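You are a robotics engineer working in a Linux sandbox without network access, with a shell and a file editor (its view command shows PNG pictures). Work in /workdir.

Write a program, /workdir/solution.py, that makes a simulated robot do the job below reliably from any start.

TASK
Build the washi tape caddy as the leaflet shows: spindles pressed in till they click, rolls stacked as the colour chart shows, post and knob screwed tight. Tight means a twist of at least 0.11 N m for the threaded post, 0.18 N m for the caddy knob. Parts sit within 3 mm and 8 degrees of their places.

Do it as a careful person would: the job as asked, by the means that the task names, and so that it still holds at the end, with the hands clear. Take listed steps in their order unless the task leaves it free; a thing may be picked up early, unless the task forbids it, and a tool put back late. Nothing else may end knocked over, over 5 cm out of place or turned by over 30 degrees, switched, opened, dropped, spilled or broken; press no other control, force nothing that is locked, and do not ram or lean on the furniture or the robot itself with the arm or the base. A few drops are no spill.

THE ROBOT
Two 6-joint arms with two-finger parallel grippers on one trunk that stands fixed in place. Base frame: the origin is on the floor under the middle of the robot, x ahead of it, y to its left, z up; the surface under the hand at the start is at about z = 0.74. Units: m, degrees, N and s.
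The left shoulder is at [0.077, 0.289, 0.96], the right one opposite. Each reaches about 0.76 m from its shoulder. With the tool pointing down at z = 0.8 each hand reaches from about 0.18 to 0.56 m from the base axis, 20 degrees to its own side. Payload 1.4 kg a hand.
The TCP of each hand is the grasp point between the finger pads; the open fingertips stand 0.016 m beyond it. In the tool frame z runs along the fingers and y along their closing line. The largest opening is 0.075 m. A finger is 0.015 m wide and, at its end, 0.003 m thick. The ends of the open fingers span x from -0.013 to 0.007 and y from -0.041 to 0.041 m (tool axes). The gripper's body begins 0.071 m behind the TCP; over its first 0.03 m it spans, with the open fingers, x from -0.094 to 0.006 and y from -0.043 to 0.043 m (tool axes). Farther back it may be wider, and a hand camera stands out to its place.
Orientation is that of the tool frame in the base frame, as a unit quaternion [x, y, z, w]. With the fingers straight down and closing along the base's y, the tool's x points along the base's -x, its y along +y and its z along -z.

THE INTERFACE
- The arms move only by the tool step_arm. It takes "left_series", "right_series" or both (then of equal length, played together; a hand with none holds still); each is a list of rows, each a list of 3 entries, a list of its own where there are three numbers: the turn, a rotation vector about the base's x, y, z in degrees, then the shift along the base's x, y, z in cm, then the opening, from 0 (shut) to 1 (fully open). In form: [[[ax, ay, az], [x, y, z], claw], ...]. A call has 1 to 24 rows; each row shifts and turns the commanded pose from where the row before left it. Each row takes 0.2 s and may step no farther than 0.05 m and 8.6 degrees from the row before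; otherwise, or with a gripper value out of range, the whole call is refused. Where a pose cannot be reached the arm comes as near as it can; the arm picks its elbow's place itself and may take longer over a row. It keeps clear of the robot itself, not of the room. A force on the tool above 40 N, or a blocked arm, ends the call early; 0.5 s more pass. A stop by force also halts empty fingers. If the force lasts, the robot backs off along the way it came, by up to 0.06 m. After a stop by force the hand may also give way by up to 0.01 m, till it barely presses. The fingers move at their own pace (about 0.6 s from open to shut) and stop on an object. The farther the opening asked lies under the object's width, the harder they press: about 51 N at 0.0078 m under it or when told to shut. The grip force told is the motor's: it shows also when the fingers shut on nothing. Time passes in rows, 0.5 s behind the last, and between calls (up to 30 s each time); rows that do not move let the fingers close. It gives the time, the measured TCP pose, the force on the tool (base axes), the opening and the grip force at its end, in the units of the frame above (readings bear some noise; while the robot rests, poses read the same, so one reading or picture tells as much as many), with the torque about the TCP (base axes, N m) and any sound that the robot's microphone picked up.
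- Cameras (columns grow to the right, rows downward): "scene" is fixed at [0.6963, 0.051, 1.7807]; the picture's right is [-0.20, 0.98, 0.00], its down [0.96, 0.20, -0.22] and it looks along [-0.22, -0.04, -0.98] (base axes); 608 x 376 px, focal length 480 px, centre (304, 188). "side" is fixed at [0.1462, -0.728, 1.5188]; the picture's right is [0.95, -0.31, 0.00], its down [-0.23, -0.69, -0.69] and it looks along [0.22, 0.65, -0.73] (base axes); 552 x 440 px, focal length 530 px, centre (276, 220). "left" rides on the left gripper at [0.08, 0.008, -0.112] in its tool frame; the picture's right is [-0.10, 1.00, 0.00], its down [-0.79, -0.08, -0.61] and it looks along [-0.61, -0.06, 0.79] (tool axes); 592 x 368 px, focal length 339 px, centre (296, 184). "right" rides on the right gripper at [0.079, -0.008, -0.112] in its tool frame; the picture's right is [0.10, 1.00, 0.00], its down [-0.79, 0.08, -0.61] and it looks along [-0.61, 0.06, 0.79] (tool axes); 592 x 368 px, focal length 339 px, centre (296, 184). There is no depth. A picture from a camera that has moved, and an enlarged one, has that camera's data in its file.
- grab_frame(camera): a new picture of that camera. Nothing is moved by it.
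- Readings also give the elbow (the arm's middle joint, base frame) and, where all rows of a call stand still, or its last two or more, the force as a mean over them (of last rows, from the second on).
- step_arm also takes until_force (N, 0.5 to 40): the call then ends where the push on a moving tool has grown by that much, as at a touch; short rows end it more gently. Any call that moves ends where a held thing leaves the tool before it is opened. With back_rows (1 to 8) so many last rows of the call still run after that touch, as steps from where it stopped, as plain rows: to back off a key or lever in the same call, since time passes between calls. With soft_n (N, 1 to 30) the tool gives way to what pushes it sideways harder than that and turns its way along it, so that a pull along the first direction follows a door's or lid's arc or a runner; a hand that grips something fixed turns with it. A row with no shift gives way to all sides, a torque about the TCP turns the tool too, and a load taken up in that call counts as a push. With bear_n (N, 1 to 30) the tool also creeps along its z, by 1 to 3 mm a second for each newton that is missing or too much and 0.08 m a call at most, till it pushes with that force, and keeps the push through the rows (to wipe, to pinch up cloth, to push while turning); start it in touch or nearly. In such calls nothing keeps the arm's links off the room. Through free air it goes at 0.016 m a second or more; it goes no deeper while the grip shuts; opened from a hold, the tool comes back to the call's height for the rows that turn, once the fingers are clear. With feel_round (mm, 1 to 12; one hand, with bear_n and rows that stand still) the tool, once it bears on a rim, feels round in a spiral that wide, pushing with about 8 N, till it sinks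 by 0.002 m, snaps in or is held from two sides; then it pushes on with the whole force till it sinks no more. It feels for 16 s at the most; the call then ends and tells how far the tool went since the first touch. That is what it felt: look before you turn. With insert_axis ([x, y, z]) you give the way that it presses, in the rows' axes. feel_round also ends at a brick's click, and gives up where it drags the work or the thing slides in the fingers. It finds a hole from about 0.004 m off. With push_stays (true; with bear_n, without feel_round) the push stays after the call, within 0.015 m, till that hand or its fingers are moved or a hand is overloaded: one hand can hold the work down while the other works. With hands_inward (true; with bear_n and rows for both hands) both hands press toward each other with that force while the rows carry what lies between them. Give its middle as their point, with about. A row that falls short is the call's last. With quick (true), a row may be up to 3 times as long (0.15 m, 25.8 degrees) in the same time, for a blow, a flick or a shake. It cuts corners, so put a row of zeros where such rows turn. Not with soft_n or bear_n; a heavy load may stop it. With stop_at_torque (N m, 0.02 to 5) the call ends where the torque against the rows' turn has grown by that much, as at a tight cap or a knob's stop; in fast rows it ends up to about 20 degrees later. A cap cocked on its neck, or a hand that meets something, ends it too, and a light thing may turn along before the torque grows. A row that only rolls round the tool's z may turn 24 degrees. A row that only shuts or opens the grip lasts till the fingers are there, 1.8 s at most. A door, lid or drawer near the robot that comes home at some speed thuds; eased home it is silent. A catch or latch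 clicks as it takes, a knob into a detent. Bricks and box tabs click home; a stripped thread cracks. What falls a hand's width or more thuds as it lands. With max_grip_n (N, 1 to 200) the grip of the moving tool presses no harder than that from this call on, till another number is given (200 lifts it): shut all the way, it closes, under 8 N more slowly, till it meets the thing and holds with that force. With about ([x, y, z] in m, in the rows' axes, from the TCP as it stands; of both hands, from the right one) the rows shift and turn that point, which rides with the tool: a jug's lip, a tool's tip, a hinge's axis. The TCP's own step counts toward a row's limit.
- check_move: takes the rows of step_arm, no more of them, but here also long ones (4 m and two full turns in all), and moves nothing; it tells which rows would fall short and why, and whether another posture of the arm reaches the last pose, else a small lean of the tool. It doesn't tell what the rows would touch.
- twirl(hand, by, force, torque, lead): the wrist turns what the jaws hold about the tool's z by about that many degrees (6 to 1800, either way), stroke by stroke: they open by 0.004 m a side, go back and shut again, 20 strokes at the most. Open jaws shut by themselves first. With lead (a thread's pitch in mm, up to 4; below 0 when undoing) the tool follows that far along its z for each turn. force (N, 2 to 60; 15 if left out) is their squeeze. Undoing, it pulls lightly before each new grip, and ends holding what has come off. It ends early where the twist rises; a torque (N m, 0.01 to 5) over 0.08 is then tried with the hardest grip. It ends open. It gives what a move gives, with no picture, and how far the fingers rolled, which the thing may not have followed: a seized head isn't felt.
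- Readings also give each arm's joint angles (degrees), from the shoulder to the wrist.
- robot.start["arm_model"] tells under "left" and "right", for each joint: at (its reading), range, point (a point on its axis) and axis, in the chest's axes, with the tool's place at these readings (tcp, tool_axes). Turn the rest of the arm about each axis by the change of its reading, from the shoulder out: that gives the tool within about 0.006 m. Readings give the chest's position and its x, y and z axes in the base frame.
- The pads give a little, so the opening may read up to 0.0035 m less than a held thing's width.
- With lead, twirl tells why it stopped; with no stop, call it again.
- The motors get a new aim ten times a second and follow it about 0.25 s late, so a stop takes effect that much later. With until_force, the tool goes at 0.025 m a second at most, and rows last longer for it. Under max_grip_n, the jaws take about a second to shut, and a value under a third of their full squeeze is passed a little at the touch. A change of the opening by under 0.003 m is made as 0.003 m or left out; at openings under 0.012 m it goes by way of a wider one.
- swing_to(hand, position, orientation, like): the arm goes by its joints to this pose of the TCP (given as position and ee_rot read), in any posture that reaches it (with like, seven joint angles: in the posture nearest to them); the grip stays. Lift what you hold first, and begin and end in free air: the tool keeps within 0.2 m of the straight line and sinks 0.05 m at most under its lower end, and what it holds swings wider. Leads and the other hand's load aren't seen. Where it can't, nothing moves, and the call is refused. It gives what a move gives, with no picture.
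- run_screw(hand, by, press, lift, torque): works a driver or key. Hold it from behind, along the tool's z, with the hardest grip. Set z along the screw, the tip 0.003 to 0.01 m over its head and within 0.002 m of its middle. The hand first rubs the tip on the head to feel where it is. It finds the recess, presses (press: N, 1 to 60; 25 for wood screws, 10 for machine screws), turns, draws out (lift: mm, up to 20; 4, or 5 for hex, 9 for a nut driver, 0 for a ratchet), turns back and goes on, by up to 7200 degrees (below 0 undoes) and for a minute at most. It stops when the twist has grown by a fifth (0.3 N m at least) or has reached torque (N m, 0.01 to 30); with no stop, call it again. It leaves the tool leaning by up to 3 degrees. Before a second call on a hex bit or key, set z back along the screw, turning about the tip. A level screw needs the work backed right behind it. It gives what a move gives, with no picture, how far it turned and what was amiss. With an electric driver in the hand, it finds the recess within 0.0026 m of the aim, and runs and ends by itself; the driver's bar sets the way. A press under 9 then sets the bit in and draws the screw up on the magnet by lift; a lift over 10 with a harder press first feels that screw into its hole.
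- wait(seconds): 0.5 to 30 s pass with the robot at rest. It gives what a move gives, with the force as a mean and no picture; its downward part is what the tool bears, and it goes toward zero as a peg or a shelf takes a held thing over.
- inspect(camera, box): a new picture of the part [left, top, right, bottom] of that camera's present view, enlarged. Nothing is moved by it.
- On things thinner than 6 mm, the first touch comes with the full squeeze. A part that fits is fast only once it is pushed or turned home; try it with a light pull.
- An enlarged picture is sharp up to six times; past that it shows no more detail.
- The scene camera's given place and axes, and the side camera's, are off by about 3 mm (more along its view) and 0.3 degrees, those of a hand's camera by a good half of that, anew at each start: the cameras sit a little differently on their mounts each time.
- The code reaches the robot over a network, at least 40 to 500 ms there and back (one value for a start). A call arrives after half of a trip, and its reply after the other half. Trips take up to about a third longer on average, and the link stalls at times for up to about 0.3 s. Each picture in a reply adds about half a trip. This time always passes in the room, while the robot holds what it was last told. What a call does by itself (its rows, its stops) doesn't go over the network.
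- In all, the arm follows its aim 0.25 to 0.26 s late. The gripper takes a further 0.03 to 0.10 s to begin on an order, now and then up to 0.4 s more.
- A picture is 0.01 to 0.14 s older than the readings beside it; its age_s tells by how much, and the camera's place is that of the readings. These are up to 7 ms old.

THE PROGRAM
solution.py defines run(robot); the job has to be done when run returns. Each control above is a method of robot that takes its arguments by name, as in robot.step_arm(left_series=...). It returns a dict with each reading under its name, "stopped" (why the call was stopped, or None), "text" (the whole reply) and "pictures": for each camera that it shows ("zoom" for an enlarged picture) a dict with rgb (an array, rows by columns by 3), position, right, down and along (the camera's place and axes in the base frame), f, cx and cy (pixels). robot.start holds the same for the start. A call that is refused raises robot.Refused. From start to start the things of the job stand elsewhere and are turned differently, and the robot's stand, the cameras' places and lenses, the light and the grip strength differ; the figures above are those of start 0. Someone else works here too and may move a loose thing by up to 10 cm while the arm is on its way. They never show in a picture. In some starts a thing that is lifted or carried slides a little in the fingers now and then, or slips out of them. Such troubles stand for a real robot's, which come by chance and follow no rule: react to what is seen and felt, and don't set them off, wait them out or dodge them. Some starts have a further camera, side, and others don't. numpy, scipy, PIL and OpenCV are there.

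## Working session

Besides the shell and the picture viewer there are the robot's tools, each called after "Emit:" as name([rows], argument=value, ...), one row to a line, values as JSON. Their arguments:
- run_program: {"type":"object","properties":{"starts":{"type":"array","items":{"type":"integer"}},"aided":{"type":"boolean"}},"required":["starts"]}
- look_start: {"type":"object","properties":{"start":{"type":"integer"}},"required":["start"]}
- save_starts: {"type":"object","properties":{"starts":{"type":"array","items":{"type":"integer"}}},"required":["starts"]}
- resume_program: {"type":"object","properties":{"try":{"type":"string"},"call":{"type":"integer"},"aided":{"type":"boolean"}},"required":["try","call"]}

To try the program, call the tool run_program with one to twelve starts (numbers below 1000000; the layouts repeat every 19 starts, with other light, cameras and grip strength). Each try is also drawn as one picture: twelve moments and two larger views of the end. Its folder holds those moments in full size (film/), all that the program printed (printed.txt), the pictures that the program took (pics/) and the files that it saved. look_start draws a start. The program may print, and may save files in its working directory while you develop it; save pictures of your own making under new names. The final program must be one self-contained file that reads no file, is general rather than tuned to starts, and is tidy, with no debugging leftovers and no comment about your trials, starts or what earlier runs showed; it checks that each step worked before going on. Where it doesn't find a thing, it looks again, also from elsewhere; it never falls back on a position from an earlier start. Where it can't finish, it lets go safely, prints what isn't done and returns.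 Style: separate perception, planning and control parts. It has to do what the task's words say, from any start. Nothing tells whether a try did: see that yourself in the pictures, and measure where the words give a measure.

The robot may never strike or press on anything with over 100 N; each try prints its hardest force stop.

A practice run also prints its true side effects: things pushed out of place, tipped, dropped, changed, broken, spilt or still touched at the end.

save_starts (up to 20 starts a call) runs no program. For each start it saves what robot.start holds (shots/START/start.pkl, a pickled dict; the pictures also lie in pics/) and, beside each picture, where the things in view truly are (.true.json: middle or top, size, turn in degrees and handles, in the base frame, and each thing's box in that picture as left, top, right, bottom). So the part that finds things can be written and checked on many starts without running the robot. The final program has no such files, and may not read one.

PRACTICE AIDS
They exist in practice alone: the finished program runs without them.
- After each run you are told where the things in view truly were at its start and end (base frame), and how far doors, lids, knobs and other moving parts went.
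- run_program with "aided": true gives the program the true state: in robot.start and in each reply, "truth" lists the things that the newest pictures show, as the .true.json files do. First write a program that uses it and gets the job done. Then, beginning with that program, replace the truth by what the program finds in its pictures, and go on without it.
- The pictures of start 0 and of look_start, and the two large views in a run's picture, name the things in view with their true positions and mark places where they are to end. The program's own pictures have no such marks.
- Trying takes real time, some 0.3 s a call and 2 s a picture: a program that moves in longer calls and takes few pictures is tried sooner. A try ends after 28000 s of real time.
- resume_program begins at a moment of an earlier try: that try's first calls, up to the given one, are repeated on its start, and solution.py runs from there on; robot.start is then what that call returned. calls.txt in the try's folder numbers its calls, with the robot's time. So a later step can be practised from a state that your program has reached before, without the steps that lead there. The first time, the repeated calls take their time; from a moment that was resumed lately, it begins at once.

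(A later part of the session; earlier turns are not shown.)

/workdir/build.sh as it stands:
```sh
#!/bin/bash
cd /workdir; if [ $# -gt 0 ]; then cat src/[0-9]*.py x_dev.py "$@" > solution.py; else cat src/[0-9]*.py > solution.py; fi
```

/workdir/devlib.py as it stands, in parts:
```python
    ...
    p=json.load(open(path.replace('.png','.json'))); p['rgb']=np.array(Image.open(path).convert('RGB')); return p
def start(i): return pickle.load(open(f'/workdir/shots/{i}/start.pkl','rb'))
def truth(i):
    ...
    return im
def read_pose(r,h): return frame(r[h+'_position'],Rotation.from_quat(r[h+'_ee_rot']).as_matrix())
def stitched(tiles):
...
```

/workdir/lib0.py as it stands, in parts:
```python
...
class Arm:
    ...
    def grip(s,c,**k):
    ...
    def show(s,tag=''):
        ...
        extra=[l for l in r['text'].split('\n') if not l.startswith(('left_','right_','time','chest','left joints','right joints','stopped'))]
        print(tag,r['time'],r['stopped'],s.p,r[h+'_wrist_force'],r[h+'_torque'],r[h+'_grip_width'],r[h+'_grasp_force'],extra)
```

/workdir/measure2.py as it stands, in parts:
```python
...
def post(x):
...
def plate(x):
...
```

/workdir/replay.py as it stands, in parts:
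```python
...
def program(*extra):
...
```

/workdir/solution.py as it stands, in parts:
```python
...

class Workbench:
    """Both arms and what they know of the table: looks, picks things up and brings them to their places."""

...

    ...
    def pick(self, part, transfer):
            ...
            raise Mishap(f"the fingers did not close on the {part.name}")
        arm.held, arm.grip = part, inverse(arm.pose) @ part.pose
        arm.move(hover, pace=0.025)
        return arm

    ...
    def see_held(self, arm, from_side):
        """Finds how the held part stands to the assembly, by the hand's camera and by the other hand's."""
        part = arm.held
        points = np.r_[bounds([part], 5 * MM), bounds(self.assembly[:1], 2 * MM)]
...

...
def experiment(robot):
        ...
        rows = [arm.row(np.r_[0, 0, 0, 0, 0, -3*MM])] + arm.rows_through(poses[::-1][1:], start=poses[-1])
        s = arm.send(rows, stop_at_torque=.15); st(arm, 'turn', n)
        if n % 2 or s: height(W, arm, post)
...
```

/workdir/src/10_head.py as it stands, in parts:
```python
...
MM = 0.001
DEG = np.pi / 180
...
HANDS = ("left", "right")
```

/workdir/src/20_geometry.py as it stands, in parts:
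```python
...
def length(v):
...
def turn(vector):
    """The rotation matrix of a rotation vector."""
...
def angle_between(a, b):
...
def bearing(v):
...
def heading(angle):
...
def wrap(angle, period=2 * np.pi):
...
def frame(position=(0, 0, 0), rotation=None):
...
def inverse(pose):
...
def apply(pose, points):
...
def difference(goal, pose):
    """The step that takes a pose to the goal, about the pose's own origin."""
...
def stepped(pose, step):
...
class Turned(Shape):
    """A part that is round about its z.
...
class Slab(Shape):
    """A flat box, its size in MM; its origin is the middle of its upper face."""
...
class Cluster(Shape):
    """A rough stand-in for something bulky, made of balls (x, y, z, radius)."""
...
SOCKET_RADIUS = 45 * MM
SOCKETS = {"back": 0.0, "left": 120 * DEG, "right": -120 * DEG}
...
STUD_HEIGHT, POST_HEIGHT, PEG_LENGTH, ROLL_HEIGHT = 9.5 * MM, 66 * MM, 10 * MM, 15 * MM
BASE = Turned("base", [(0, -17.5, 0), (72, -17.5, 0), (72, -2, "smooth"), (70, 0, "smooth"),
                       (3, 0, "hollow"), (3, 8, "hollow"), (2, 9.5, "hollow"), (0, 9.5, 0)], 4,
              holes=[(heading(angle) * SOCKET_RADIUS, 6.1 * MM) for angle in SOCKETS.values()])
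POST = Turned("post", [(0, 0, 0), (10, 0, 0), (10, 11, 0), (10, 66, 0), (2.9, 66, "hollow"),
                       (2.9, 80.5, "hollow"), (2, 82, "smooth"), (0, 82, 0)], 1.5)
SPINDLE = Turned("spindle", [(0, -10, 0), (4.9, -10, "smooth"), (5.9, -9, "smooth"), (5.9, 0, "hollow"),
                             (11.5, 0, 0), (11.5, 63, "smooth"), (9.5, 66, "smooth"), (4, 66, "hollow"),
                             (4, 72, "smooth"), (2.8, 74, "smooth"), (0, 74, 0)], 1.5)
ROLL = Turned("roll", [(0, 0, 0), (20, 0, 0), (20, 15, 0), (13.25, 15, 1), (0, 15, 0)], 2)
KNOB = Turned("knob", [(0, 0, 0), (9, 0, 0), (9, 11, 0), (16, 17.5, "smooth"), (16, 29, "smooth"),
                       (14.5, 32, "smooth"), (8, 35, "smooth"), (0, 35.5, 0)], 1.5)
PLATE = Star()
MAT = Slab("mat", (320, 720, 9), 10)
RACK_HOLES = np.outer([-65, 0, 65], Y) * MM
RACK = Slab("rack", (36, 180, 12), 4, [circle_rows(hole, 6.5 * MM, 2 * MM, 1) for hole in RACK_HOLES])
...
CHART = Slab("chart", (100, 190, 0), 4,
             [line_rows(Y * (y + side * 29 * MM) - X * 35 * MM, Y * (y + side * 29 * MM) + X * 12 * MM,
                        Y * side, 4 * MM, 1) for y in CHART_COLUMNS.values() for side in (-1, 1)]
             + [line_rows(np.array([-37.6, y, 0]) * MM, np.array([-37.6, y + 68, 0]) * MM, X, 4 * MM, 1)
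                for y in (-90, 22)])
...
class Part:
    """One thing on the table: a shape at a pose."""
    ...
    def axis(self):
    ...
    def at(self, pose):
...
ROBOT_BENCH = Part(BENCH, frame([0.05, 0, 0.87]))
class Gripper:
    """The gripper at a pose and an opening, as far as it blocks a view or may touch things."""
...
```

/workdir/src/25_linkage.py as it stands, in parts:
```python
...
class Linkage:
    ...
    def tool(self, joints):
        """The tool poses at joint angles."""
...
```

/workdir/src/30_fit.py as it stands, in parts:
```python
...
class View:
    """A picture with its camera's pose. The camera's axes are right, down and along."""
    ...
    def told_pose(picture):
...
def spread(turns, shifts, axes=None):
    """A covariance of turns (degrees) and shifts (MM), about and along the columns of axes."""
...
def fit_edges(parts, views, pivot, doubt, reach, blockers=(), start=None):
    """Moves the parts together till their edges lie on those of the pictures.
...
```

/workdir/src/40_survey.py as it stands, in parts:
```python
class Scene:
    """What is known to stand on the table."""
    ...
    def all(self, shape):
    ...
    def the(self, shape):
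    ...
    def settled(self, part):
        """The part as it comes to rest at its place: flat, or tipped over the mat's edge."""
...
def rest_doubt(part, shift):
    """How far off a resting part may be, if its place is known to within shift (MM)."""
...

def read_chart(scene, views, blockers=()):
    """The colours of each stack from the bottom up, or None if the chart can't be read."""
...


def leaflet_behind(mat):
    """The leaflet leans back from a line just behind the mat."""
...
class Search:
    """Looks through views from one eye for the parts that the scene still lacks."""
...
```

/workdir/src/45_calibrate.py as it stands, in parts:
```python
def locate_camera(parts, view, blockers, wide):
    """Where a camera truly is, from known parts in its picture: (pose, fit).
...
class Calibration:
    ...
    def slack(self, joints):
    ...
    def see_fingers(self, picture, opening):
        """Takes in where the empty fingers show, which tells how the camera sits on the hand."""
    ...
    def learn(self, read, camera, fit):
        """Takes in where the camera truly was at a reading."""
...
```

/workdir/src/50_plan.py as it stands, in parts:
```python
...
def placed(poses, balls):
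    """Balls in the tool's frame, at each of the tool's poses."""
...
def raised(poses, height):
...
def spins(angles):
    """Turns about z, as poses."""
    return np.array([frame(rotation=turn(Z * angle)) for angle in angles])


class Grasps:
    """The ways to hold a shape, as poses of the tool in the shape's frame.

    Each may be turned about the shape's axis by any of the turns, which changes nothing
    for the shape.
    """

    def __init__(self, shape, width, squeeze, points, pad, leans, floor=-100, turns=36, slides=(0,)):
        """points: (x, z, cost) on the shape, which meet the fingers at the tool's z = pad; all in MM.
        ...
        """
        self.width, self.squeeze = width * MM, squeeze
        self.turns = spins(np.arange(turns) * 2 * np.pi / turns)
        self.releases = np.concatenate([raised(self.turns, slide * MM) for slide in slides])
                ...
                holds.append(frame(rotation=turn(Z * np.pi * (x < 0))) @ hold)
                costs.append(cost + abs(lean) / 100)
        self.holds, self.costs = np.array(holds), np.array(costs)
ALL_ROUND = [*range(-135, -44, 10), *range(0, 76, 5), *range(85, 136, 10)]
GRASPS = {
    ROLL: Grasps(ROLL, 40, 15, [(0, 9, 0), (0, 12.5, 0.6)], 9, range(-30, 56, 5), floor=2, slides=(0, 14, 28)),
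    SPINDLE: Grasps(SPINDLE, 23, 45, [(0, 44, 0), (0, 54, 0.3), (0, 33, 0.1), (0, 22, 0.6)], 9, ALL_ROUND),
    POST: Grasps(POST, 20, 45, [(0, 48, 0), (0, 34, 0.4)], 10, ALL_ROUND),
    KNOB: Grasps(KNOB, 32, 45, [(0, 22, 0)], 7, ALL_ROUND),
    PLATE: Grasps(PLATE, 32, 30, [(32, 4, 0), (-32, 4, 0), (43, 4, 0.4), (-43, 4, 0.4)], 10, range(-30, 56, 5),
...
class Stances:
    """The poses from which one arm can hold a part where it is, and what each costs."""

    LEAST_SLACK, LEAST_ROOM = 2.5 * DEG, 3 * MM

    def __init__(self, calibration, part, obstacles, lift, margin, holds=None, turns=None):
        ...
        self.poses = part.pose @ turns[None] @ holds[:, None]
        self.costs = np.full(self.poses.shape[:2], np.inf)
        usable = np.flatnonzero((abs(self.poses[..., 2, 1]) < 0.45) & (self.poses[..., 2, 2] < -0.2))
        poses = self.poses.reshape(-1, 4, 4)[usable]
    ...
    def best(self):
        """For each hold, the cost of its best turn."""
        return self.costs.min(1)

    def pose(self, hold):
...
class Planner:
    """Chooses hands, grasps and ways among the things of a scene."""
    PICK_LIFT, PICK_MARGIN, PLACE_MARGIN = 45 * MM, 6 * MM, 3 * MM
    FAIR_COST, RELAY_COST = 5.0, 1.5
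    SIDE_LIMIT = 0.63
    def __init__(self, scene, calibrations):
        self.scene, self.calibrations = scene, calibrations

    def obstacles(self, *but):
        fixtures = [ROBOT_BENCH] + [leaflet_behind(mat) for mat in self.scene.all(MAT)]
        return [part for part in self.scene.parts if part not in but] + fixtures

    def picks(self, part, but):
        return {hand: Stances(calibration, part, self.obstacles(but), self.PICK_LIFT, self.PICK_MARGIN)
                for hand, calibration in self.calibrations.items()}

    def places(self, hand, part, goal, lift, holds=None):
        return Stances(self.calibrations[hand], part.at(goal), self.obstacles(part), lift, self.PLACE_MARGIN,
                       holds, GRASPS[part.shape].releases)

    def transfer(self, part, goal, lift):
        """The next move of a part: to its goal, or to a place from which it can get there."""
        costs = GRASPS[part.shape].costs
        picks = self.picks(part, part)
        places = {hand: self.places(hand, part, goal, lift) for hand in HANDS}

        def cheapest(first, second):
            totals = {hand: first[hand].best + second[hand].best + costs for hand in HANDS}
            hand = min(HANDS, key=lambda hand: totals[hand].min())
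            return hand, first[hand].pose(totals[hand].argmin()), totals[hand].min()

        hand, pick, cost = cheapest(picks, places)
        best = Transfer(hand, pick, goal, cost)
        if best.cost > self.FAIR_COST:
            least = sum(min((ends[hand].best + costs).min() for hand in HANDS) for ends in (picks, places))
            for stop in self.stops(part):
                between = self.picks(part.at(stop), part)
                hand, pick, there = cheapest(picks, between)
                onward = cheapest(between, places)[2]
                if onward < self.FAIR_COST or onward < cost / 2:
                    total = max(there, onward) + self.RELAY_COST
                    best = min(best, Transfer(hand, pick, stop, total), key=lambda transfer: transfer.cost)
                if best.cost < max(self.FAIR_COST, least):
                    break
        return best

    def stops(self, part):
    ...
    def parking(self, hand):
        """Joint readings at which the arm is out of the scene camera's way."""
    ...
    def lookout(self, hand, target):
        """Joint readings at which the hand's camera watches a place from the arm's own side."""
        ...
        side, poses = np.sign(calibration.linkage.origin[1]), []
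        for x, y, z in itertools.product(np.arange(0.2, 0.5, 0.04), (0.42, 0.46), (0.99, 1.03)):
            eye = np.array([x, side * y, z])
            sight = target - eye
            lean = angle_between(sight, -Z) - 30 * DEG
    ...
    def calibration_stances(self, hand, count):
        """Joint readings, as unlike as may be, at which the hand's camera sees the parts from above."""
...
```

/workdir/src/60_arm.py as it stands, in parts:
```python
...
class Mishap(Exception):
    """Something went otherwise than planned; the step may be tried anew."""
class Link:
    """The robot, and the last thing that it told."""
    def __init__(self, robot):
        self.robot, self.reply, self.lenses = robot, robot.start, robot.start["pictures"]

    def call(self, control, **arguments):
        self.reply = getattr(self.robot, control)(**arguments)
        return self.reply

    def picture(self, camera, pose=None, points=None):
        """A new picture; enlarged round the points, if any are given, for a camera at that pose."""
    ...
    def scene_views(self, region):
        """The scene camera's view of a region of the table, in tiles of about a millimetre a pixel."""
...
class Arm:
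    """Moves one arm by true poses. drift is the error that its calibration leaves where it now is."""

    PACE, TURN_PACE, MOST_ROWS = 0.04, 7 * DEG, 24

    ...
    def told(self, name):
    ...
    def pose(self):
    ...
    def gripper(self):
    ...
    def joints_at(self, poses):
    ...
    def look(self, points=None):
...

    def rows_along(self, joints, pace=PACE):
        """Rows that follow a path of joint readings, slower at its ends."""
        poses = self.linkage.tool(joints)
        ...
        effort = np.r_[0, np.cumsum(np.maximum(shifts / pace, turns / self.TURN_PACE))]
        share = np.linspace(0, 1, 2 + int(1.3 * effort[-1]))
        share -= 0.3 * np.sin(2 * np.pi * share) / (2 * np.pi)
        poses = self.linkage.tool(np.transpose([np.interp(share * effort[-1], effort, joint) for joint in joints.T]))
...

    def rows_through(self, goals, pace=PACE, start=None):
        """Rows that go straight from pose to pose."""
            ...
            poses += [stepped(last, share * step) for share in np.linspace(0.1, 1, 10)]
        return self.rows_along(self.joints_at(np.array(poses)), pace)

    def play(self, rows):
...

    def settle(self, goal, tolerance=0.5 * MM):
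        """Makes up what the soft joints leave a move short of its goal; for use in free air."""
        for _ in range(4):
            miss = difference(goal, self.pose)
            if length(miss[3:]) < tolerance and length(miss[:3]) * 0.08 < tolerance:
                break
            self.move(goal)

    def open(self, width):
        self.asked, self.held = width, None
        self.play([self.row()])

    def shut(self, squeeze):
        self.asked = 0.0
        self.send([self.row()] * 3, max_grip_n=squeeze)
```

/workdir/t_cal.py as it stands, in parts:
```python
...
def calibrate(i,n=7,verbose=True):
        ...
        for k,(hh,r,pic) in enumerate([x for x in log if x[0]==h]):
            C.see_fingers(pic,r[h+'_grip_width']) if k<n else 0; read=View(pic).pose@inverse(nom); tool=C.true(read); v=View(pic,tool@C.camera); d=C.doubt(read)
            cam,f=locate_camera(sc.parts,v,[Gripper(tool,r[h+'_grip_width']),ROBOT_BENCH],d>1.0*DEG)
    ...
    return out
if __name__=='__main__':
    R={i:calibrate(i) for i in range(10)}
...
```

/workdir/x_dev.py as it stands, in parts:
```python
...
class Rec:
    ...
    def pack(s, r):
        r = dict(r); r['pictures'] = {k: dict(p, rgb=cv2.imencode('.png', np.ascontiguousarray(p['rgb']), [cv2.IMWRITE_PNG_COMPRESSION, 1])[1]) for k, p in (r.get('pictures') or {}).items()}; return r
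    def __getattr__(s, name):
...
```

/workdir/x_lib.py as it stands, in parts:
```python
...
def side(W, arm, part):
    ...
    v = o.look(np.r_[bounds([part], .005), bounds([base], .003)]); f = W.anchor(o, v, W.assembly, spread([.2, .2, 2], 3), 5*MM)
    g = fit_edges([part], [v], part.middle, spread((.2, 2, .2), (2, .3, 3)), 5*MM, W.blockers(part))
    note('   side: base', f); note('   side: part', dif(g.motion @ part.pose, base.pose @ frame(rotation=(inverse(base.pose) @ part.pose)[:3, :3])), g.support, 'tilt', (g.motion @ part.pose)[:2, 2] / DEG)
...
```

```bash
cd /workdir
python3 - <<'EOF'
p='/workdir/src/50_plan.py'; s=open(p).read()
s=s.replace("floor=-100, turns=36, slides=(0,)):","floor=-100, turns=36, slides=(0,), screws=False):")
s=s.replace("        self.width, self.squeeze = width * MM, squeeze\n","        self.width, self.squeeze, self.screws = width * MM, squeeze, screws\n")
s=s.replace("[(0, 48, 0), (0, 34, 0.4)], 10, ALL_ROUND),","[(0, 48, 0), (0, 34, 0.4)], 10, ALL_ROUND, screws=True),").replace("[(0, 22, 0)], 7, ALL_ROUND),","[(0, 22, 0)], 7, ALL_ROUND, screws=True),")
s=s.replace("costs.append(cost + abs(lean) / 100)","costs.append(cost + abs(lean) / 100 + 0.6 * (screws and abs(lean) > 50))")
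s=s.replace("    LEAST_SLACK, LEAST_ROOM = 2.5 * DEG, 3 * MM\n","    LEAST_SLACK, LEAST_ROOM, EASY = 2.5 * DEG, 3 * MM, 2.5\n")
s=s.replace('''        self.costs = np.full(self.poses.shape[:2], np.inf)
''','''        self.costs, self.surcharges = np.full(self.poses.shape[:2], np.inf), np.zeros(len(holds))
''')
s=s.replace("        return self.costs.min(1)\n","        return self.costs.min(1) + self.surcharges\n")
s=s.replace('''        self.scene, self.calibrations = scene, calibrations

    def obstacles(self, *but):
        fixtures = [ROBOT_BENCH] + [leaflet_behind(mat) for mat in self.scene.all(MAT)]
        return [part for part in self.scene.parts if part not in but] + fixtures

    def picks(self, part, but):
        return {hand: Stances(calibration, part, self.obstacles(but), self.PICK_LIFT, self.PICK_MARGIN)
                for hand, calibration in self.calibrations.items()}

    def places(self, hand, part, goal, lift, holds=None):
        return Stances(self.calibrations[hand], part.at(goal), self.obstacles(part), lift, self.PLACE_MARGIN,
                       holds, GRASPS[part.shape].releases)
''','''        self.scene, self.calibrations = scene, calibrations
        self.fixtures, self.lookouts, self.idlers = [ROBOT_BENCH], {}, {}

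    def take_stock(self):
        """Notes what stays on the table for good, and where each arm waits while the other works."""
        self.fixtures = [ROBOT_BENCH, leaflet_behind(self.scene.the(MAT))]
        self.fixtures += [Part(POST_PIN, post.pose) for post in self.scene.all(POST)]
        self.fixtures += [Part(PLATE_RISER, plate.pose) for plate in self.scene.all(PLATE)]
        for hand, other in zip(HANDS, HANDS[::-1]):
            linkage = self.calibrations[hand].linkage
            self.lookouts[hand] = joints = self.lookout(hand, self.scene.the(BASE).pose[:3, 3] + Z * 0.04)
            balls = np.r_[linkage.balls(joints), placed(linkage.tool(joints), Gripper.balls(0.05)[::3])]
            self.idlers[other] = Part(Cluster(balls + [0, 0, 0, 0.04]), np.eye(4))

    def obstacles(self, *but):
        return [part for part in self.scene.parts if part not in but] + self.fixtures

    def picks(self, part, but):
        return {hand: Stances(calibration, part, self.obstacles(but) + [self.idlers[hand]], self.PICK_LIFT, self.PICK_MARGIN)
                for hand, calibration in self.calibrations.items()}

    def places(self, hand, part, goal, lift, holds=None):
        grasps = GRASPS[part.shape]
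        stances = Stances(self.calibrations[hand], part.at(goal), self.obstacles(part), lift, self.PLACE_MARGIN,
                          holds, grasps.releases)
        if grasps.screws:
            stances.surcharges = np.maximum(30 / ((stances.costs < Stances.EASY).sum(1) + 0.5) - 2, 0)
        return stances

    def stroke(self, hand, part, hold):
        """The tool's poses for turning a part clockwise, as far as the arm can follow; hold is in its frame."""
        angles = np.arange(120, -121, -4) * DEG
        stances = Stances(self.calibrations[hand], part, self.obstacles(part), 12 * MM, self.PICK_MARGIN,
                          hold[None], spins(angles))
        middle = len(angles) // 2
        limit = max(Stances.EASY, stances.costs[0, middle] + 0.5)
        blocked = np.r_[-1, np.flatnonzero(stances.costs[0] > limit), len(angles)]
        first, last = blocked[blocked < middle].max() + 1, blocked[blocked > middle].min()
        return stances.poses[0, first:last], middle - first
''')
s=s.replace('''        for x, y, z in itertools.product(np.arange(0.2, 0.5, 0.04), (0.42, 0.46), (0.99, 1.03)):
            eye = np.array([x, side * y, z])
''','''        for x, z in itertools.product(np.arange(0.2, 0.52, 0.03), (1.0, 1.04)):
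            eye = np.array([x, side * np.clip(side * target[1] + 0.48, 0.44, 0.55), z])
''')
s=s.replace('''    return np.array([frame(rotation=turn(Z * angle)) for angle in angles])
''','''    return np.array([frame(rotation=turn(Z * angle)) for angle in angles])


def bounds(parts, margin):
    """The corners of a box round some parts."""
    skin = np.concatenate([apply(part.pose, part.shape.skin(12 * MM)) for part in parts])
    return np.array(list(itertools.product(*zip(skin.min(0) - margin, skin.max(0) + margin))))
''')
open(p,'w').write(s)
p='/workdir/src/20_geometry.py'; s=open(p).read()
s=s.replace('''MAT = Slab(''','''POST_PIN = Turned("post's pin", [(0, 0, 0), (3, 0, 0), (3, 9, 0), (0, 9, 0)], 2)
PLATE_RISER = Turned("plate's riser", [(0, -8, 0), (15, -8, 0), (15, 0, 0), (0, 0, 0)], 2)
MAT = Slab(''')
open(p,'w').write(s)
p='/workdir/src/60_arm.py'; s=open(p).read()
s=s.replace('''        self.reply = getattr(self.robot, control)(**arguments)
        return self.reply
''','''        self.reply = getattr(self.robot, control)(**arguments)
        self.clicked |= "click" in self.reply["text"]
        return self.reply
''').replace('''robot, robot.start, robot.start["pictures"]
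''','''robot, robot.start, robot.start["pictures"]
        self.clicked = False
''')
s=s.replace('''    def rows_along(self, joints, pace=PACE):
        """Rows that follow a path of joint readings, slower at its ends."""''','''    def rows_along(self, joints, pace=PACE, ease=0.25):
        """Rows that follow a path of joint readings, slower at its ends."""''')
s=s.replace("2 + int(1.3 * effort[-1]))","2 + int((1 + ease) * effort[-1]))").replace("share -= 0.3 * np.sin","share -= ease * np.sin")
s=s.replace("PACE, TURN_PACE, MOST_ROWS = 0.04, 7 * DEG, 24","PACE, TURN_PACE, MOST_ROWS = 0.045, 8.2 * DEG, 24")
s=s.replace('''    def rows_through(self, goals, pace=PACE, start=None):''','''    def rows_through(self, goals, pace=PACE, start=None, ease=0.25):''').replace("return self.rows_along(self.joints_at(np.array(poses)), pace)","return self.rows_along(self.joints_at(np.array(poses)), pace, ease)")
s=s.replace('''    def settle(self, goal, tolerance=0.5 * MM):''','''    def sink(self, depth):
        """Lowers the pose that the arm aims at; on something fixed that makes it press."""
        count = 1 + int(abs(depth) / (4 * MM))
        self.play([self.row(np.r_[np.zeros(5), -depth / count])] * count)

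    def settle(self, goal, tolerance):''')
s=s.replace('''        for _ in range(4):
            miss = difference(goal, self.pose)
            if length(miss[3:]) < tolerance and length(miss[:3]) * 0.08 < tolerance:
                break
            self.move(goal)
''','''        for _ in range(3):
            miss = difference(goal, self.pose)
            if length(miss[3:]) < tolerance and length(miss[:3]) * 0.05 < tolerance:
                break
            self.move(stepped(self.pose, 0.8 * miss))
''')
s=s.replace('''        self.play([self.row()])

    def shut''','''        self.send([self.row()])

    def shut''').replace("self.send([self.row()] * 3, max_grip_n=squeeze)","self.send([self.row()] * 2, max_grip_n=squeeze)")
open(p,'w').write(s)
EOF
cat > src/70_work.py <<'EOF'
class Workbench:
    """Both arms and what they know of the table: looks, picks things up and brings them to their places."""

    CALIBRATION_VIEWS = 7
    ARM_DOUBT = spread(0.4, 2.5)
    SEEN = 0.4

    def __init__(self, robot):
        self.link, self.scene, self.assembly = Link(robot), Scene(), []
        self.arms = {hand: Arm(self.link, hand) for hand in HANDS}
        self.planner = Planner(self.scene, {hand: arm.calibration for hand, arm in self.arms.items()})

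    def other(self, arm):
        return self.arms[HANDS[arm.hand == HANDS[0]]]

    @property
    def base(self):
        return self.assembly[0]

    def loose(self, shape, colour=None):
        return [part for part in self.scene.all(shape) if part not in self.assembly and part.colour == colour]

    def blockers(self, *but):
        """All that may stand between a camera and the parts that it looks at."""
        parts = [part for part in self.scene.parts if part not in but and part.shape not in (MAT, CHART)]
        return parts + [blocker for arm in self.arms.values() for blocker in (arm.gripper, arm.links)]

    # ---- Getting about

    def travel(self, arm, joints, opening=None):
        """Takes an arm to joint readings, clear of the things on the table."""
        balls = Gripper.balls(round(max(arm.opening, opening or 0), 3))
        if arm.held:
            skin = apply(arm.grip, arm.held.shape.skin(12 * MM))
            balls = np.r_[balls, np.c_[skin, np.zeros(len(skin))]]
        idle = self.other(arm)
        obstacles = self.planner.obstacles(arm.held) + [idle.links, Part(Cluster(Gripper.BULK), idle.pose)]
        route = self.planner.route(arm.hand, arm.joints, joints, balls, obstacles)
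        arm.drift, arm.asked = np.eye(4), arm.asked if opening is None else opening
        arm.play(arm.rows_along(route))

    def rest(self, arm, joints):
        if length(joints - arm.joints) > 4 * DEG:
            self.travel(arm, joints)

    def travel_to(self, arm, pose, opening=None):
        self.rest(self.other(arm), self.planner.lookouts[self.other(arm).hand])
        arm.drift = np.eye(4)
        self.travel(arm, arm.joints_at(pose), opening)

    def park(self):
        for arm in self.arms.values():
            self.rest(arm, self.planner.parking(arm.hand))

    # ---- Looking

    def survey(self):
        self.park()
        views = self.link.scene_views(Search.WORKSPACE)
        Search(self.scene, views, self.arm_blockers()).run(Search.USUAL)
        return views

    def arm_blockers(self):
        return self.blockers(*self.scene.parts)

    def calibrate(self, arm):
        """Learns how the arm truly stands, from its camera's views of the known parts."""
        calibration, views = arm.calibration, []
        calibration.see_fingers(self.link.lenses[arm.hand], self.link.robot.start[f"{arm.hand}_grip_width"])
        stances = list(self.planner.calibration_stances(arm.hand, self.CALIBRATION_VIEWS))
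        joints = stances[0]
        while stances:
            stances.sort(key=lambda stance: abs(stance - joints).max())
            joints = stances.pop(0)
            self.travel(arm, joints)
            picture = self.link.picture(arm.hand)
            read = View.told_pose(picture) @ inverse(calibration.told_camera)
            calibration.see_fingers(picture, arm.opening)
            view, blockers = View(picture, arm.pose @ calibration.camera), [arm.gripper, ROBOT_BENCH]
            for wide in (False, True)[calibration.doubt(read) > DEG:]:
                camera, fit = locate_camera(self.scene.parts, view, blockers, wide)
                if fit.support > 0.5:
                    break
            if fit.support > 0.4:
                calibration.learn(read, camera, fit)
                views.append((View(picture, camera), Gripper(camera @ inverse(calibration.camera), arm.opening)))
        self.travel(arm, self.planner.parking(arm.hand))
        return views

    def anchor(self, arm, view, parts, doubt, reach=7 * MM):
        """Corrects an arm's drift, and its view, by the sight of parts that stand still."""
        fit = fit_edges(parts, [view], parts[0].middle, doubt, reach, self.blockers(*parts))
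        if fit.support > self.SEEN:
            arm.drift, view.pose = inverse(fit.motion) @ arm.drift, inverse(fit.motion) @ view.pose
            if arm.held:
                arm.held.pose = arm.pose @ arm.grip
        return fit

    def see_assembly(self):
        """Follows the base, which is loose, in the scene camera."""
        view = View(self.link.picture("scene", None, bounds(self.assembly, 0.02)))
        fit = fit_edges(self.assembly, [view], self.base.pose[:3, 3], spread([0.02, 0.02, 4], [5, 5, 0.05]), 8 * MM,
                        self.blockers(*self.assembly))
        note("assembly", fit)
        if fit.support > self.SEEN:
            for part in self.assembly:
                part.pose = fit.motion @ part.pose

    def side_view(self, arm, part):
        """The other hand's view of a part at the assembly."""
        watcher = self.other(arm)
        view = watcher.look(np.r_[bounds([part], 6 * MM), bounds([self.base], 5 * MM)])
        fit = self.anchor(watcher, view, self.assembly, spread([0.3, 0.3, 2], 4), 8 * MM)
        note("  side", fit)
        return view

    def see_held(self, arm):
        """Finds how the held part stands to the assembly.

        The hand's own camera tells it across the fingers, the other hand's along them.
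        """
        part, axes = arm.held, arm.pose[:3, :3]
        view = arm.look(np.r_[bounds([part], 6 * MM), bounds([self.base], 2 * MM)])
        note("  own", self.anchor(arm, view, self.assembly, self.ARM_DOUBT))
        supports = []
        for view, doubt in ((view, spread((0.5, 1.5, 0.5), (1.5, 0.4, 1.5), axes)),
                            (self.side_view(arm, part), spread((0.2, 2, 0.2), (2, 0.1, 2), axes))):
            fit = fit_edges([part], [view], apply(arm.pose, Z * 9 * MM), doubt, 4 * MM, self.blockers(part))
            note("  grip", fit)
            supports.append(fit.support)
            if fit.support > self.SEEN:
                part.pose = fit.motion @ part.pose
                arm.grip = inverse(arm.pose) @ part.pose
        if max(supports) < self.SEEN:
            raise Mishap(f"the {part.name} is not seen in the hand")

    def see_seated(self, arm, part, seat, play):
        """How far above its seat a part stands; play is how far aside it may be, in MM."""
        view = self.side_view(arm, part)
        guess = part.at(frame(np.r_[seat[:2, 3], part.pose[2, 3]], seat[:3, :3]))
        fit = fit_edges([guess], [view], guess.middle, spread([play, play, 0.3], [play, play, 3]), 4 * MM, self.blockers(part))
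        note("  seated", fit, (apply(fit.motion, guess.pose[:3, 3]) - seat[:3, 3]) / MM)
        if fit.support < self.SEEN:
            return np.inf
        part.pose = fit.motion @ guess.pose
        return part.pose[2, 3] - seat[2, 3]

    # ---- Picking up and setting down

    def pick(self, part, transfer):
        """Takes up a part; None if it is not quite where the transfer expects it."""
        arm, grasps = self.arms[transfer.hand], GRASPS[part.shape]
        hover = raised(transfer.pick, Planner.PICK_LIFT)
        self.travel_to(arm, hover, grasps.width + 2 * Planner.PICK_MARGIN)
        view = arm.look(bounds([part], 0.025))
        lying = abs(part.axis[2]) < 0.5
        fit = fit_edges([part], [view], part.middle, self.ARM_DOUBT + rest_doubt(part, 6 if lying else 1.5),
                        (12 if lying else 7) * MM, self.blockers(part))
        note("pick", part.name, arm.hand, transfer.cost, fit)
        if fit.support < self.SEEN:
            raise Mishap(f"the {part.name} is not where it was")
        if length(fit.pivot - part.middle) > 8 * MM:
            part.pose = self.scene.settled(part.at(fit.motion @ part.pose)).pose
            return None
        arm.drift = inverse(fit.motion) @ arm.drift
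        arm.move(raised(transfer.pick, 0.7 * Planner.PICK_LIFT), raised(transfer.pick, 0.5 * MM), pace=0.015)
        arm.settle(transfer.pick, 1.2 * MM)
        arm.shut(grasps.squeeze)
        note("shut", arm.opening, arm.told("grasp_force"), dif(arm.pose, transfer.pick))
        if not -4 * MM < arm.opening - grasps.width < 2 * MM:
            raise Mishap(f"the fingers did not close on the {part.name}")
        arm.held, arm.grip = part, inverse(arm.pose) @ part.pose
        arm.grip[1, 3] -= apply(arm.grip, inverse(part.pose) @ apply(transfer.pick, Z * 9 * MM).tolist().__add__([1]))[1] if False else 0
        arm.move(raised(arm.pose, Planner.PICK_LIFT), pace=0.02)
        return arm

    def set_down(self, arm, pose):
        """Lays the held part on the mat."""
        part, mat = arm.held, self.scene.the(MAT)
        stances = Stances(arm.calibration, part.at(pose), self.planner.obstacles(part) + [self.planner.idlers[arm.hand]],
                          Planner.PICK_LIFT, Planner.PICK_MARGIN, inverse(arm.grip)[None])
        if not np.isfinite(stances.best[0]):
            raise Mishap(f"the {part.name} can't be laid down there")
        down = stances.pose(0)
        self.travel_to(arm, raised(down, 25 * MM))
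        arm.move(raised(down, -3 * MM), pace=0.008)
        part.pose = self.scene.settled(part.at(frame(part.middle) @ frame(-apply(pose, part.shape.middle)) @ pose)).pose
        self.let_go(arm, raised(down, Planner.PICK_LIFT), Planner.PICK_MARGIN)

    def let_go(self, arm, retreat, margin):
        arm.open(GRASPS[arm.held.shape].width + 2 * margin)
        arm.move(retreat, pace=0.02)

    def fetch(self, choices, seat, lift):
        """Takes up the handiest of some parts in a grasp that suits the seat, by way of the mat if need be."""
        for _ in range(6):
            goal = self.base.pose @ seat
            part, transfer = self.planner.choose(choices, goal, lift)
            if transfer.cost > Planner.WORST_COST:
                raise Mishap(f"no hand can get at the {part.name}")
            arm, choices = self.pick(part, transfer), [part]
            if arm and transfer.goal is goal:
                return arm
            if arm:
                self.set_down(arm, transfer.goal)
        raise Mishap(f"the {choices[0].name} could not be taken up")

    def present(self, arm, seat, entry, tolerance):
        """Brings the held part in line with its seat, just over the height entry where it meets it.

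        Gives the pose in which the part is to be let go.
        """
        part = arm.held
        self.see_assembly()
        goal = self.base.pose @ seat
        stances = self.planner.places(arm.hand, part, goal, entry + 10 * MM, inverse(arm.grip)[None])
        note("place", stances.best[0], "lean", angle_between(stances.pose(0)[:3, 2], -Z) / DEG)
        if stances.best[0] > Planner.WORST_COST:
            raise Mishap(f"the {part.name} sits badly in the hand")
        release = stances.pose(0) @ arm.grip
        over = raised(release, goal[2, 3] + entry + 3 * MM - release[2, 3])
        self.travel_to(arm, raised(over @ inverse(arm.grip), 7 * MM))
        for count in range(6):
            self.see_held(arm)
            miss = difference(over, part.pose)
            note("align", miss / UN)
            if length(miss[3:5]) < tolerance * (1 + count / 8) and length(miss[:3]) < 1.5 * DEG and abs(miss[5]) < 2.5 * MM:
                break
            arm.move(stepped(arm.pose, difference(over @ inverse(arm.grip), arm.pose) * (0.8 if count else 1)))
        return release


def note(*words):
    pass


EOF
python3 - <<'EOF'
p='/workdir/src/70_work.py'; s=open(p).read()
import re
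s=re.sub(r"        arm.grip\[1, 3\] -= .*\n","",s)
s=s.replace("        arm.held, arm.grip = part, inverse(arm.pose) @ part.pose\n","        miss = inverse(transfer.pick) @ arm.pose\n        arm.held, arm.grip = part, frame(-miss[:3, 3] * [1, 0, 1]) @ inverse(transfer.pick) @ part.pose\n")
s=s.replace("part, mat = arm.held, self.scene.the(MAT)","part = arm.held")
open(p,'w').write(s)
p='/workdir/src/50_plan.py'; s=open(p).read()
s=s.replace("FAIR_COST, RELAY_COST = 5.0, 1.5","FAIR_COST, RELAY_COST, WORST_COST = 5.0, 1.5, 40.0")
s=s.replace('''    def transfer(self, part, goal, lift):
        """The next move of a part: to its goal, or to a place from which it can get there."""
''','''    def choose(self, parts, goal, lift):
        """The part that is easiest to bring to the goal, and its next move."""
        part, transfer = min(((part, self.transfer(part, goal, lift, False)) for part in parts), key=lambda pair: pair[1].cost)
        if transfer.cost > self.FAIR_COST:
            return min(((part, self.transfer(part, goal, lift, True)) for part in parts), key=lambda pair: pair[1].cost)
        return part, transfer

    def transfer(self, part, goal, lift, relay):
        """The next move of a part: to its goal, or with relay to a place from which it can get there."""
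''').replace("        if best.cost > self.FAIR_COST:\n            least","        if relay:\n            least")
open(p,'w').write(s)
EOF
cat > src/80_job.py <<'EOF'
class Job:
    """The steps of the leaflet."""

    ATTEMPTS = 5

    def __init__(self, robot):
        self.bench, self.chart, self.done = Workbench(robot), None, 0

    def steps(self):
        sockets = {stack: frame(heading(angle) * SOCKET_RADIUS) for stack, angle in SOCKETS.items()}
        steps = [("post", POST, None, np.eye(4), self.screw_on)]
        steps += [(f"{stack} spindle", SPINDLE, None, socket, self.press_in) for stack, socket in sockets.items()]
        steps += [(f"{colour} roll", ROLL, colour, raised(socket, level * ROLL_HEIGHT), self.slide_on)
                  for stack, socket in sockets.items() for level, colour in enumerate(self.chart[stack])]
        return steps + [("plate", PLATE, None, frame(Z * POST_HEIGHT), self.slide_on),
                        ("knob", KNOB, None, frame(Z * (POST_HEIGHT + PLATE.thickness)), self.screw_on)]

    def prepare(self):
        bench = self.bench
        views = bench.survey()
        self.chart = read_chart(bench.scene, views, bench.arm_blockers())
        base = bench.scene.the(BASE)
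        base.pose = frame(base.pose[:3, 3], turn(Z * wrap(bearing(base.pose[:3, 0]), 120 * DEG)))
        bench.assembly = [base]
        bench.planner.take_stock()
        note("parts", len(bench.scene.parts), self.chart)
        for arm in bench.arms.values():
            note("calibration", len(bench.calibrate(arm)), arm.calibration.offsets / DEG)
        bench.planner.take_stock()

    def work(self):
        for name, shape, colour, seat, fit in self.steps()[self.done:]:
            for _ in range(self.ATTEMPTS):
                try:
                    note("STEP", name, self.bench.link.reply["time"])
                    self.step(shape, colour, seat, fit)
                    break
                except Mishap as mishap:
                    note("MISHAP", mishap)
                    self.recover()
            else:
                return
            self.done += 1
            ckpt(self, self.done)
        self.bench.park()

    def step(self, shape, colour, seat, fit):
        bench = self.bench
        entry = {POST: STUD_HEIGHT, SPINDLE: PEG_LENGTH, ROLL: 74 * MM - seat[2, 3], PLATE: 16 * MM, KNOB: 8 * MM}[shape]
        tolerance = {POST: 1.0, SPINDLE: 0.7, ROLL: 1.6, PLATE: 0.9, KNOB: 1.0}[shape] * MM
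        arm = next((arm for arm in bench.arms.values() if arm.held), None)
        if arm is None:
            if not bench.loose(shape, colour):
                raise Mishap("it is not found")
            arm = bench.fetch(bench.loose(shape, colour), seat, entry + 10 * MM)
        part = arm.held
        release = bench.present(arm, seat, entry, tolerance)
        fit(arm, release, bench.base.pose[2, 3] + seat[2, 3], entry)
        bench.assembly.append(part)

    def lower(self, arm, release, height):
        """Lowers the held part straight down to a height; tells how far it fell short."""
        arm.move(raised(arm.pose, height - arm.held.pose[2, 3]), pace=0.006)
        short = arm.held.pose[2, 3] - height
        note("lower", short / MM, dif(arm.held.pose, release)[3:5], arm.told("wrist_force"))
        return short

    def slide_on(self, arm, release, level, entry):
        bench, part = self.bench, arm.held
        above = raised(release @ inverse(arm.grip), level + entry + 10 * MM - release[2, 3])
        if self.lower(arm, release, max(level + entry - 20 * MM, release[2, 3] - 1.5 * MM)) > 5 * MM:
            raise Mishap(f"the {part.name} did not go on")
        if part.pose[2, 3] > release[2, 3] + 3 * MM:
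            arm.move(raised(release @ inverse(arm.grip), -0.5 * MM), pace=0.012)
            note("slid", dif(part.pose, release), arm.told("wrist_force"))
            if part.pose[2, 3] > release[2, 3] + 5 * MM:
                raise Mishap(f"the {part.name} stuck on its way down")
        bench.let_go(arm, above, Planner.PLACE_MARGIN)
        part.pose = seat = raised(release, level - release[2, 3])
        if abs(bench.see_seated(arm, part, seat, 1.0)) > 2 * MM:
            note("WARN not seated")
            part.pose = seat

    def press_in(self, arm, release, level, entry):
        bench, part = self.bench, arm.held
        bench.link.clicked = False
        if self.lower(arm, release, level + 2 * MM) > 5.5 * MM:
            bench.see_seated(arm, part, release, 1.0)
            raise Mishap("the peg did not find its socket")
        depth = 0.0
        while not bench.link.clicked and depth < 0.06 and arm.told("wrist_force")[2] < 30:
            arm.sink(4 * MM)
            depth += 4 * MM
            note("press", depth / MM, dif(part.pose, release), arm.told("wrist_force"), arm.told("torque"))
        arm.sink(2 * MM - depth)
        note("eased", dif(part.pose, release), arm.told("wrist_force"))
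        bench.let_go(arm, raised(arm.pose, 35 * MM), Planner.PICK_MARGIN)
        part.pose = release
        if abs(bench.see_seated(arm, part, release, 0.2)) > 1 * MM:
            note("WARN not seated")
        part.pose = release

    def screw_on(self, arm, release, level, entry):
        bench, part = self.bench, arm.held
        grasps, torque = GRASPS[part.shape], {POST: 0.2, KNOB: 0.3}[part.shape]
        self.lower(arm, release, level)
        height = bench.see_seated(arm, part, release, 0.3)
        if height > entry - 2 * MM:
            raise Mishap(f"the {part.name} did not find its stud")
        part.pose = raised(release, height)
        poses, now = bench.planner.stroke(arm.hand, part, inverse(arm.grip))
        note("stroke", len(poses) * 4, now * 4)
        arm.held = None
        arm.send(arm.rows_through(poses[now + 1:], start=poses[now], ease=0.1))
        arm.sink(-3 * MM)
        stops = 0
        for count in range(30):
            arm.asked = grasps.width + 2 * Planner.PICK_MARGIN
            back = poses[:1 + int(np.argmin([length(difference(pose, arm.pose)[:3]) for pose in poses]))][::-1]
            arm.play([arm.row()] + arm.rows_through(back, ease=0.1))
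            arm.asked = 0.0
            push = arm.row(np.r_[np.zeros(5), -3 * MM])
            stopped = arm.send([arm.row(), push] + arm.rows_through(poses[1:], start=poses[0], ease=0.1),
                               max_grip_n=grasps.squeeze, stop_at_torque=torque)
            note("turned", count, dif(arm.pose, poses[0])[2], arm.opening, arm.told("wrist_force"), arm.told("torque"))
            if stopped:
                height = bench.see_seated(arm, part, release, 0.3)
                stops += height < 0.9 * MM
                if stops == 2:
                    break
        self.last = arm, poses
        arm.open(grasps.width + 2 * Planner.PICK_MARGIN)
        arm.move(raised(arm.pose, 40 * MM), pace=0.02)
        part.pose = release

    def recover(self):
        bench = self.bench
        for arm in bench.arms.values():
            if arm.held and abs(arm.opening - GRASPS[arm.held.shape].width) > 5 * MM:
                arm.held = None
            if not arm.held and arm.asked == 0:
                arm.open(min(arm.opening + 12 * MM, Gripper.FULL_OPENING))
            if arm.pose[2, 3] < 0.9:
                arm.move(raised(arm.pose, 30 * MM), pace=0.01)
        if not any(arm.held for arm in bench.arms.values()):
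            bench.park()
            bench.scene.parts = [part for part in bench.scene.parts if part in bench.assembly or part.shape in (MAT, CHART, RACK)]
            bench.see_assembly()
            bench.survey()


EOF
cat > mock.py <<'EOF'
"""kinematic mock: perception is stubbed, catches exceptions and planning failures"""
from replay import *
import time,traceback
from scipy.spatial.transform import Rotation as Ro
def mock(i,extra,verbose=False):
    G=program(*extra); frame,MM=G['frame'],.001
    st=pickle.load(open(f'/workdir/shots/{i}/start.pkl','rb')); M=pickle.load(open('/workdir/tmp/maps.pkl','rb'))[i]
    class R:
        replay=True; Refused=Exception; start=st
        def __init__(s):
            s.p={h:frame(st[h+'_position'],Ro.from_quat(st[h+'_ee_rot']).as_matrix()) for h in G['HANDS']}; s.w=dict(left=.075,right=.075); s.t=0; s.pics=0; s.n=0; s.turned=0
        def reply(s,stopped=None,text=''):
            r=dict(st,stopped=stopped,text=text,pictures={},time=round(s.t,1))
            for h,p in s.p.items(): r.update({h+'_position':p[:3,3].tolist(),h+'_ee_rot':Ro.from_matrix(p[:3,:3]).as_quat().tolist(),h+'_grip_width':s.w[h],h+'_wrist_force':[0,0,0],h+'_mean force':[0,0,0]})
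            return r
        def step_arm(s,**a):
            stopped=None; n=0
            for h in G['HANDS']:
                rows=a.get(h+'_series')
                if rows is None: continue
                assert 1<=len(rows)<=24; n=len(rows)
                for t,d,c in rows:
                    assert np.linalg.norm(t)<=8.6 and np.linalg.norm(d)<=5 and 0<=c<=1,(t,d,c)
                    s.p[h]=G['stepped'](s.p[h],np.r_[np.radians(t),np.array(d)/100]); w=c*.075
                    L=G['Linkage']([.06,.3 if h=='left' else -.3,.96]); sl=L.slack(L.joints(s.p[h]))
                    if sl<-.01: print('  out of range',h,np.degrees(L.joints(s.p[h])).round())
                    if c==0: w=G['CUR'][0]
                    if abs(w-s.w[h])>.002: s.t+=.4
                    s.w[h]=w
                    if 'stop_at_torque' in a:
                        s.turned+=abs(t[2])
                        if s.turned>1500: stopped='the torque grew'; break
            s.t+=.2*n+.8; return s.reply(stopped,'click')
        def grab_frame(s,camera): s.pics+=1; p=st['pictures'][camera]; return dict(s.reply(),pictures={camera:p,'zoom':p})
        def inspect(s,camera,box):
            p=st['pictures'][camera]; assert box[0]>=0 and box[1]>=0 and box[2]<=p['rgb'].shape[1] and box[3]<=p['rgb'].shape[0],box
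            return s.grab_frame(camera)
    r=R(); G['CUR']=[0]; W=G['Workbench']
    G['fit_edges']=lambda parts,views,pivot,doubt,reach,blockers=(),start=None: G['Fit'](np.eye(4),pivot,doubt,.9,100)
    def run(self,wanted):
        if not self.scene.parts:
            self.scene.parts=[G['Part'](G['SHAPES'][n],p,c) for n,p,c in M]
            if not self.scene.all(G['POST']): self.scene.parts.append(G['Part'](G['POST'],G['shifted'](frame(self.scene.the(G['BASE']).pose[:3,3]),[.07,-.135,-.0175])))
    G['Search'].run=run; W.calibrate=lambda s,a:[]
    G['read_chart']=lambda *a:{'back':['black','brown','grey','white'],'left':['red','orange','yellow','pink'],'right':['purple','blue','teal','green']}
    pick=W.pick
    def p2(s,part,T): G['CUR'][0]=G['GRASPS'][part.shape].width-.001; r.turned=0; return pick(s,part,T)
    W.pick=p2; W.see_seated=lambda s,arm,part,seat,play:0.
    route=G['Planner'].route
    def r2(s,hand,start,goal,balls,obs):
        J=route(s,hand,start,goal,balls,obs); c=s.calibrations[hand]; g=G['room'](G['placed'](c.linkage.tool(J),balls),obs)
        if g.min()<min(g[0],g[-1],.012)-.001: print('  tight route',hand,np.round([g[0],g.min(),g[-1]],3))
        return J
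    G['Planner'].route=r2
    t=time.time(); G['run'](r); L=G['LOG'].getvalue().split('\n')
    print(i,'sim',round(r.t),'pics',r.pics,[l for l in L if 'MISHAP' in l][:3],sum('STEP' in l for l in L),flush=True)
    if verbose: print('\n'.join(l[:100] for l in L if any(k in l for k in ('STEP','pick','place','stroke'))))
if __name__=='__main__':
    for i in sys.argv[2:]: mock(int(i),sys.argv[1].split(','),len(sys.argv)==3)
EOF
cat > x_3.py <<'EOF'
def experiment(robot):
    J = Job(robot); J.prepare(); ckpt(J, 0); J.work()
    print('done', J.done, [l for l in LOG.getvalue().split('\n') if 'MISHAP' in l or 'WARN' in l][:8])
EOF
python3 mock.py x_3.py 0
```

```text
  out of range right [ 20.  65.  35.  76.  30. -81.]
  out of range right [ 20.  66.  31.  79.  30. -81.]
  out of range right [ 20.  66.  31.  79.  30. -81.]
  out of range right [ 17.  63.  34.  79.  30. -82.]
  out of range right [ 20.  60.  33.  77.  29. -71.]
  out of range right [ 20.  63.  26.  82.  29. -71.]
  out of range right [ 20.  63.  26.  82.  29. -71.]
  out of range right [ 18.  61.  28.  82.  28. -70.]
  out of range right [ 15.  59.  30.  82.  27. -68.]
  out of range right [ 12.  57.  32.  82.  27. -66.]
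  out of range right [  9.  55.  34.  82.  26. -64.]
done 18 []
calls 391 cpu 30
0 sim 764 pics 120 [] 18
[11] STEP post 8.4
[15] pick post right 0.3185 sup=0.90/100 d=[0. 0. 0. 0. 0. 0.] sd=[0.5  0.5  0.5  2.92 2.92 2.52]
[19] place 0.002097 lean 30
[26] stroke 156 72
[52] STEP back spindle 165.8
[55] pick spindle left 4.469 sup=0.90/100 d=[0. 0. 0. 0. 0. 0.] sd=[0.5  0.5  5.02 6.5  6.5  2.52]
[59] place 0.2925 lean 65
[70] STEP left spindle 194.2
[72] pick spindle left 4.846 sup=0.90/100 d=[0. 0. 0. 0. 0. 0.] sd=[0.5  0.5  5.02 6.5  6.5  2.52]
[81] pick spindle left 3.346 sup=0.90/100 d=[0. 0. 0. 0. 0. 0.] sd=[0.5  0.5  5.02 6.5  6.5  2.52]
[85] place 0.003268 lean 65
[95] STEP right spindle 229.8
[97] pick spindle left 4.852 sup=0.90/100 d=[0. 0. 0. 0. 0. 0.] sd=[0.5  0.5  5.02 6.5  6.5  2.52]
[106] pick spindle left 3.352 sup=0.90/100 d=[0. 0. 0. 0. 0. 0.] sd=[0.5  0.5  5.02 6.5  6.5  2.52]
[110] place 0.008798 lean 65
[120] STEP black roll 265.8
[122] pick black roll left 4.675 sup=0.90/100 d=[0. 0. 0. 0. 0. 0.] sd=[0.5  0.5  0.5  2.92 2.92 2.5
[132] pick black roll right 3.175 sup=0.90/100 d=[0. 0. 0. 0. 0. 0.] sd=[0.5  0.5  0.5  2.92 2.92 2.
[136] place 1.551 lean 35
[146] STEP brown roll 311.6
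[148] pick brown roll right 2.515 sup=0.90/100 d=[0. 0. 0. 0. 0. 0.] sd=[0.5  0.5  0.5  2.92 2.92 2.
[152] place 0.8499 lean 30
[162] STEP grey roll 333.6
[164] pick grey roll right 2.512 sup=0.90/100 d=[0. 0. 0. 0. 0. 0.] sd=[0.5  0.5  0.5  2.92 2.92 2.5
[168] place 0.8228 lean 30
[178] STEP white roll 352.6
[180] pick white roll right 1.649 sup=0.90/100 d=[0. 0. 0. 0. 0. 0.] sd=[5.02 5.02 0.5  2.92 2.92 3.
[184] place 1.106 lean 30
[194] STEP red roll 374.6
[198] pick red roll left 2.243 sup=0.90/100 d=[0. 0. 0. 0. 0. 0.] sd=[0.5  0.5  0.5  2.92 2.92 2.52]
[202] place 0.5756 lean 30
[212] STEP orange roll 403.2
[215] pick orange roll right 2.253 sup=0.90/100 d=[0. 0. 0. 0. 0. 0.] sd=[0.5  0.5  0.5  2.92 2.92 2
[219] place 1.062 lean 30
[229] STEP yellow roll 427
[232] pick yellow roll left 2.422 sup=0.90/100 d=[0. 0. 0. 0. 0. 0.] sd=[0.5  0.5  0.5  2.92 2.92 2.
[236] place 0.789 lean 30
[246] STEP pink roll 450.8
[249] pick pink roll right 2.214 sup=0.90/100 d=[0. 0. 0. 0. 0. 0.] sd=[0.5  0.5  0.5  2.92 2.92 2.5
[253] place 0.7274 lean 20
[263] STEP purple roll 472.6
[265] pick purple roll right 1.376 sup=0.90/100 d=[0. 0. 0. 0. 0. 0.] sd=[0.5  0.5  0.5  2.92 2.92 2
[269] place 0.5136 lean 7.464e-15
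[279] STEP blue roll 494.2
[281] pick blue roll right 1.527 sup=0.90/100 d=[0. 0. 0. 0. 0. 0.] sd=[0.5  0.5  0.5  2.92 2.92 2.5
[285] place 0.6508 lean 7.017e-15
[295] STEP teal roll 517.4
[297] pick teal roll right 1.565 sup=0.90/100 d=[0. 0. 0. 0. 0. 0.] sd=[0.5  0.5  0.5  2.92 2.92 2.5
[301] place 0.6508 lean 7.021e-15
[311] STEP green roll 539.6
[314] pick green roll right 1.697 sup=0.90/100 d=[0. 0. 0. 0. 0. 0.] sd=[0.5  0.5  0.5  2.92 2.92 2.
[318] place 0.6508 lean 7.119e-15
[329] STEP plate 571.2
[331] pick plate right 1.152 sup=0.90/100 d=[0. 0. 0. 0. 0. 0.] sd=[0.5  0.5  5.02 2.92 2.92 2.52]
[335] place 0.5051 lean 30
[344] STEP knob 589.2
[346] pick knob right 0.4996 sup=0.90/100 d=[0. 0. 0. 0. 0. 0.] sd=[0.5  0.5  0.5  2.92 2.92 2.52]
[350] place 0.1258 lean 30
[357] stroke 140 64
```

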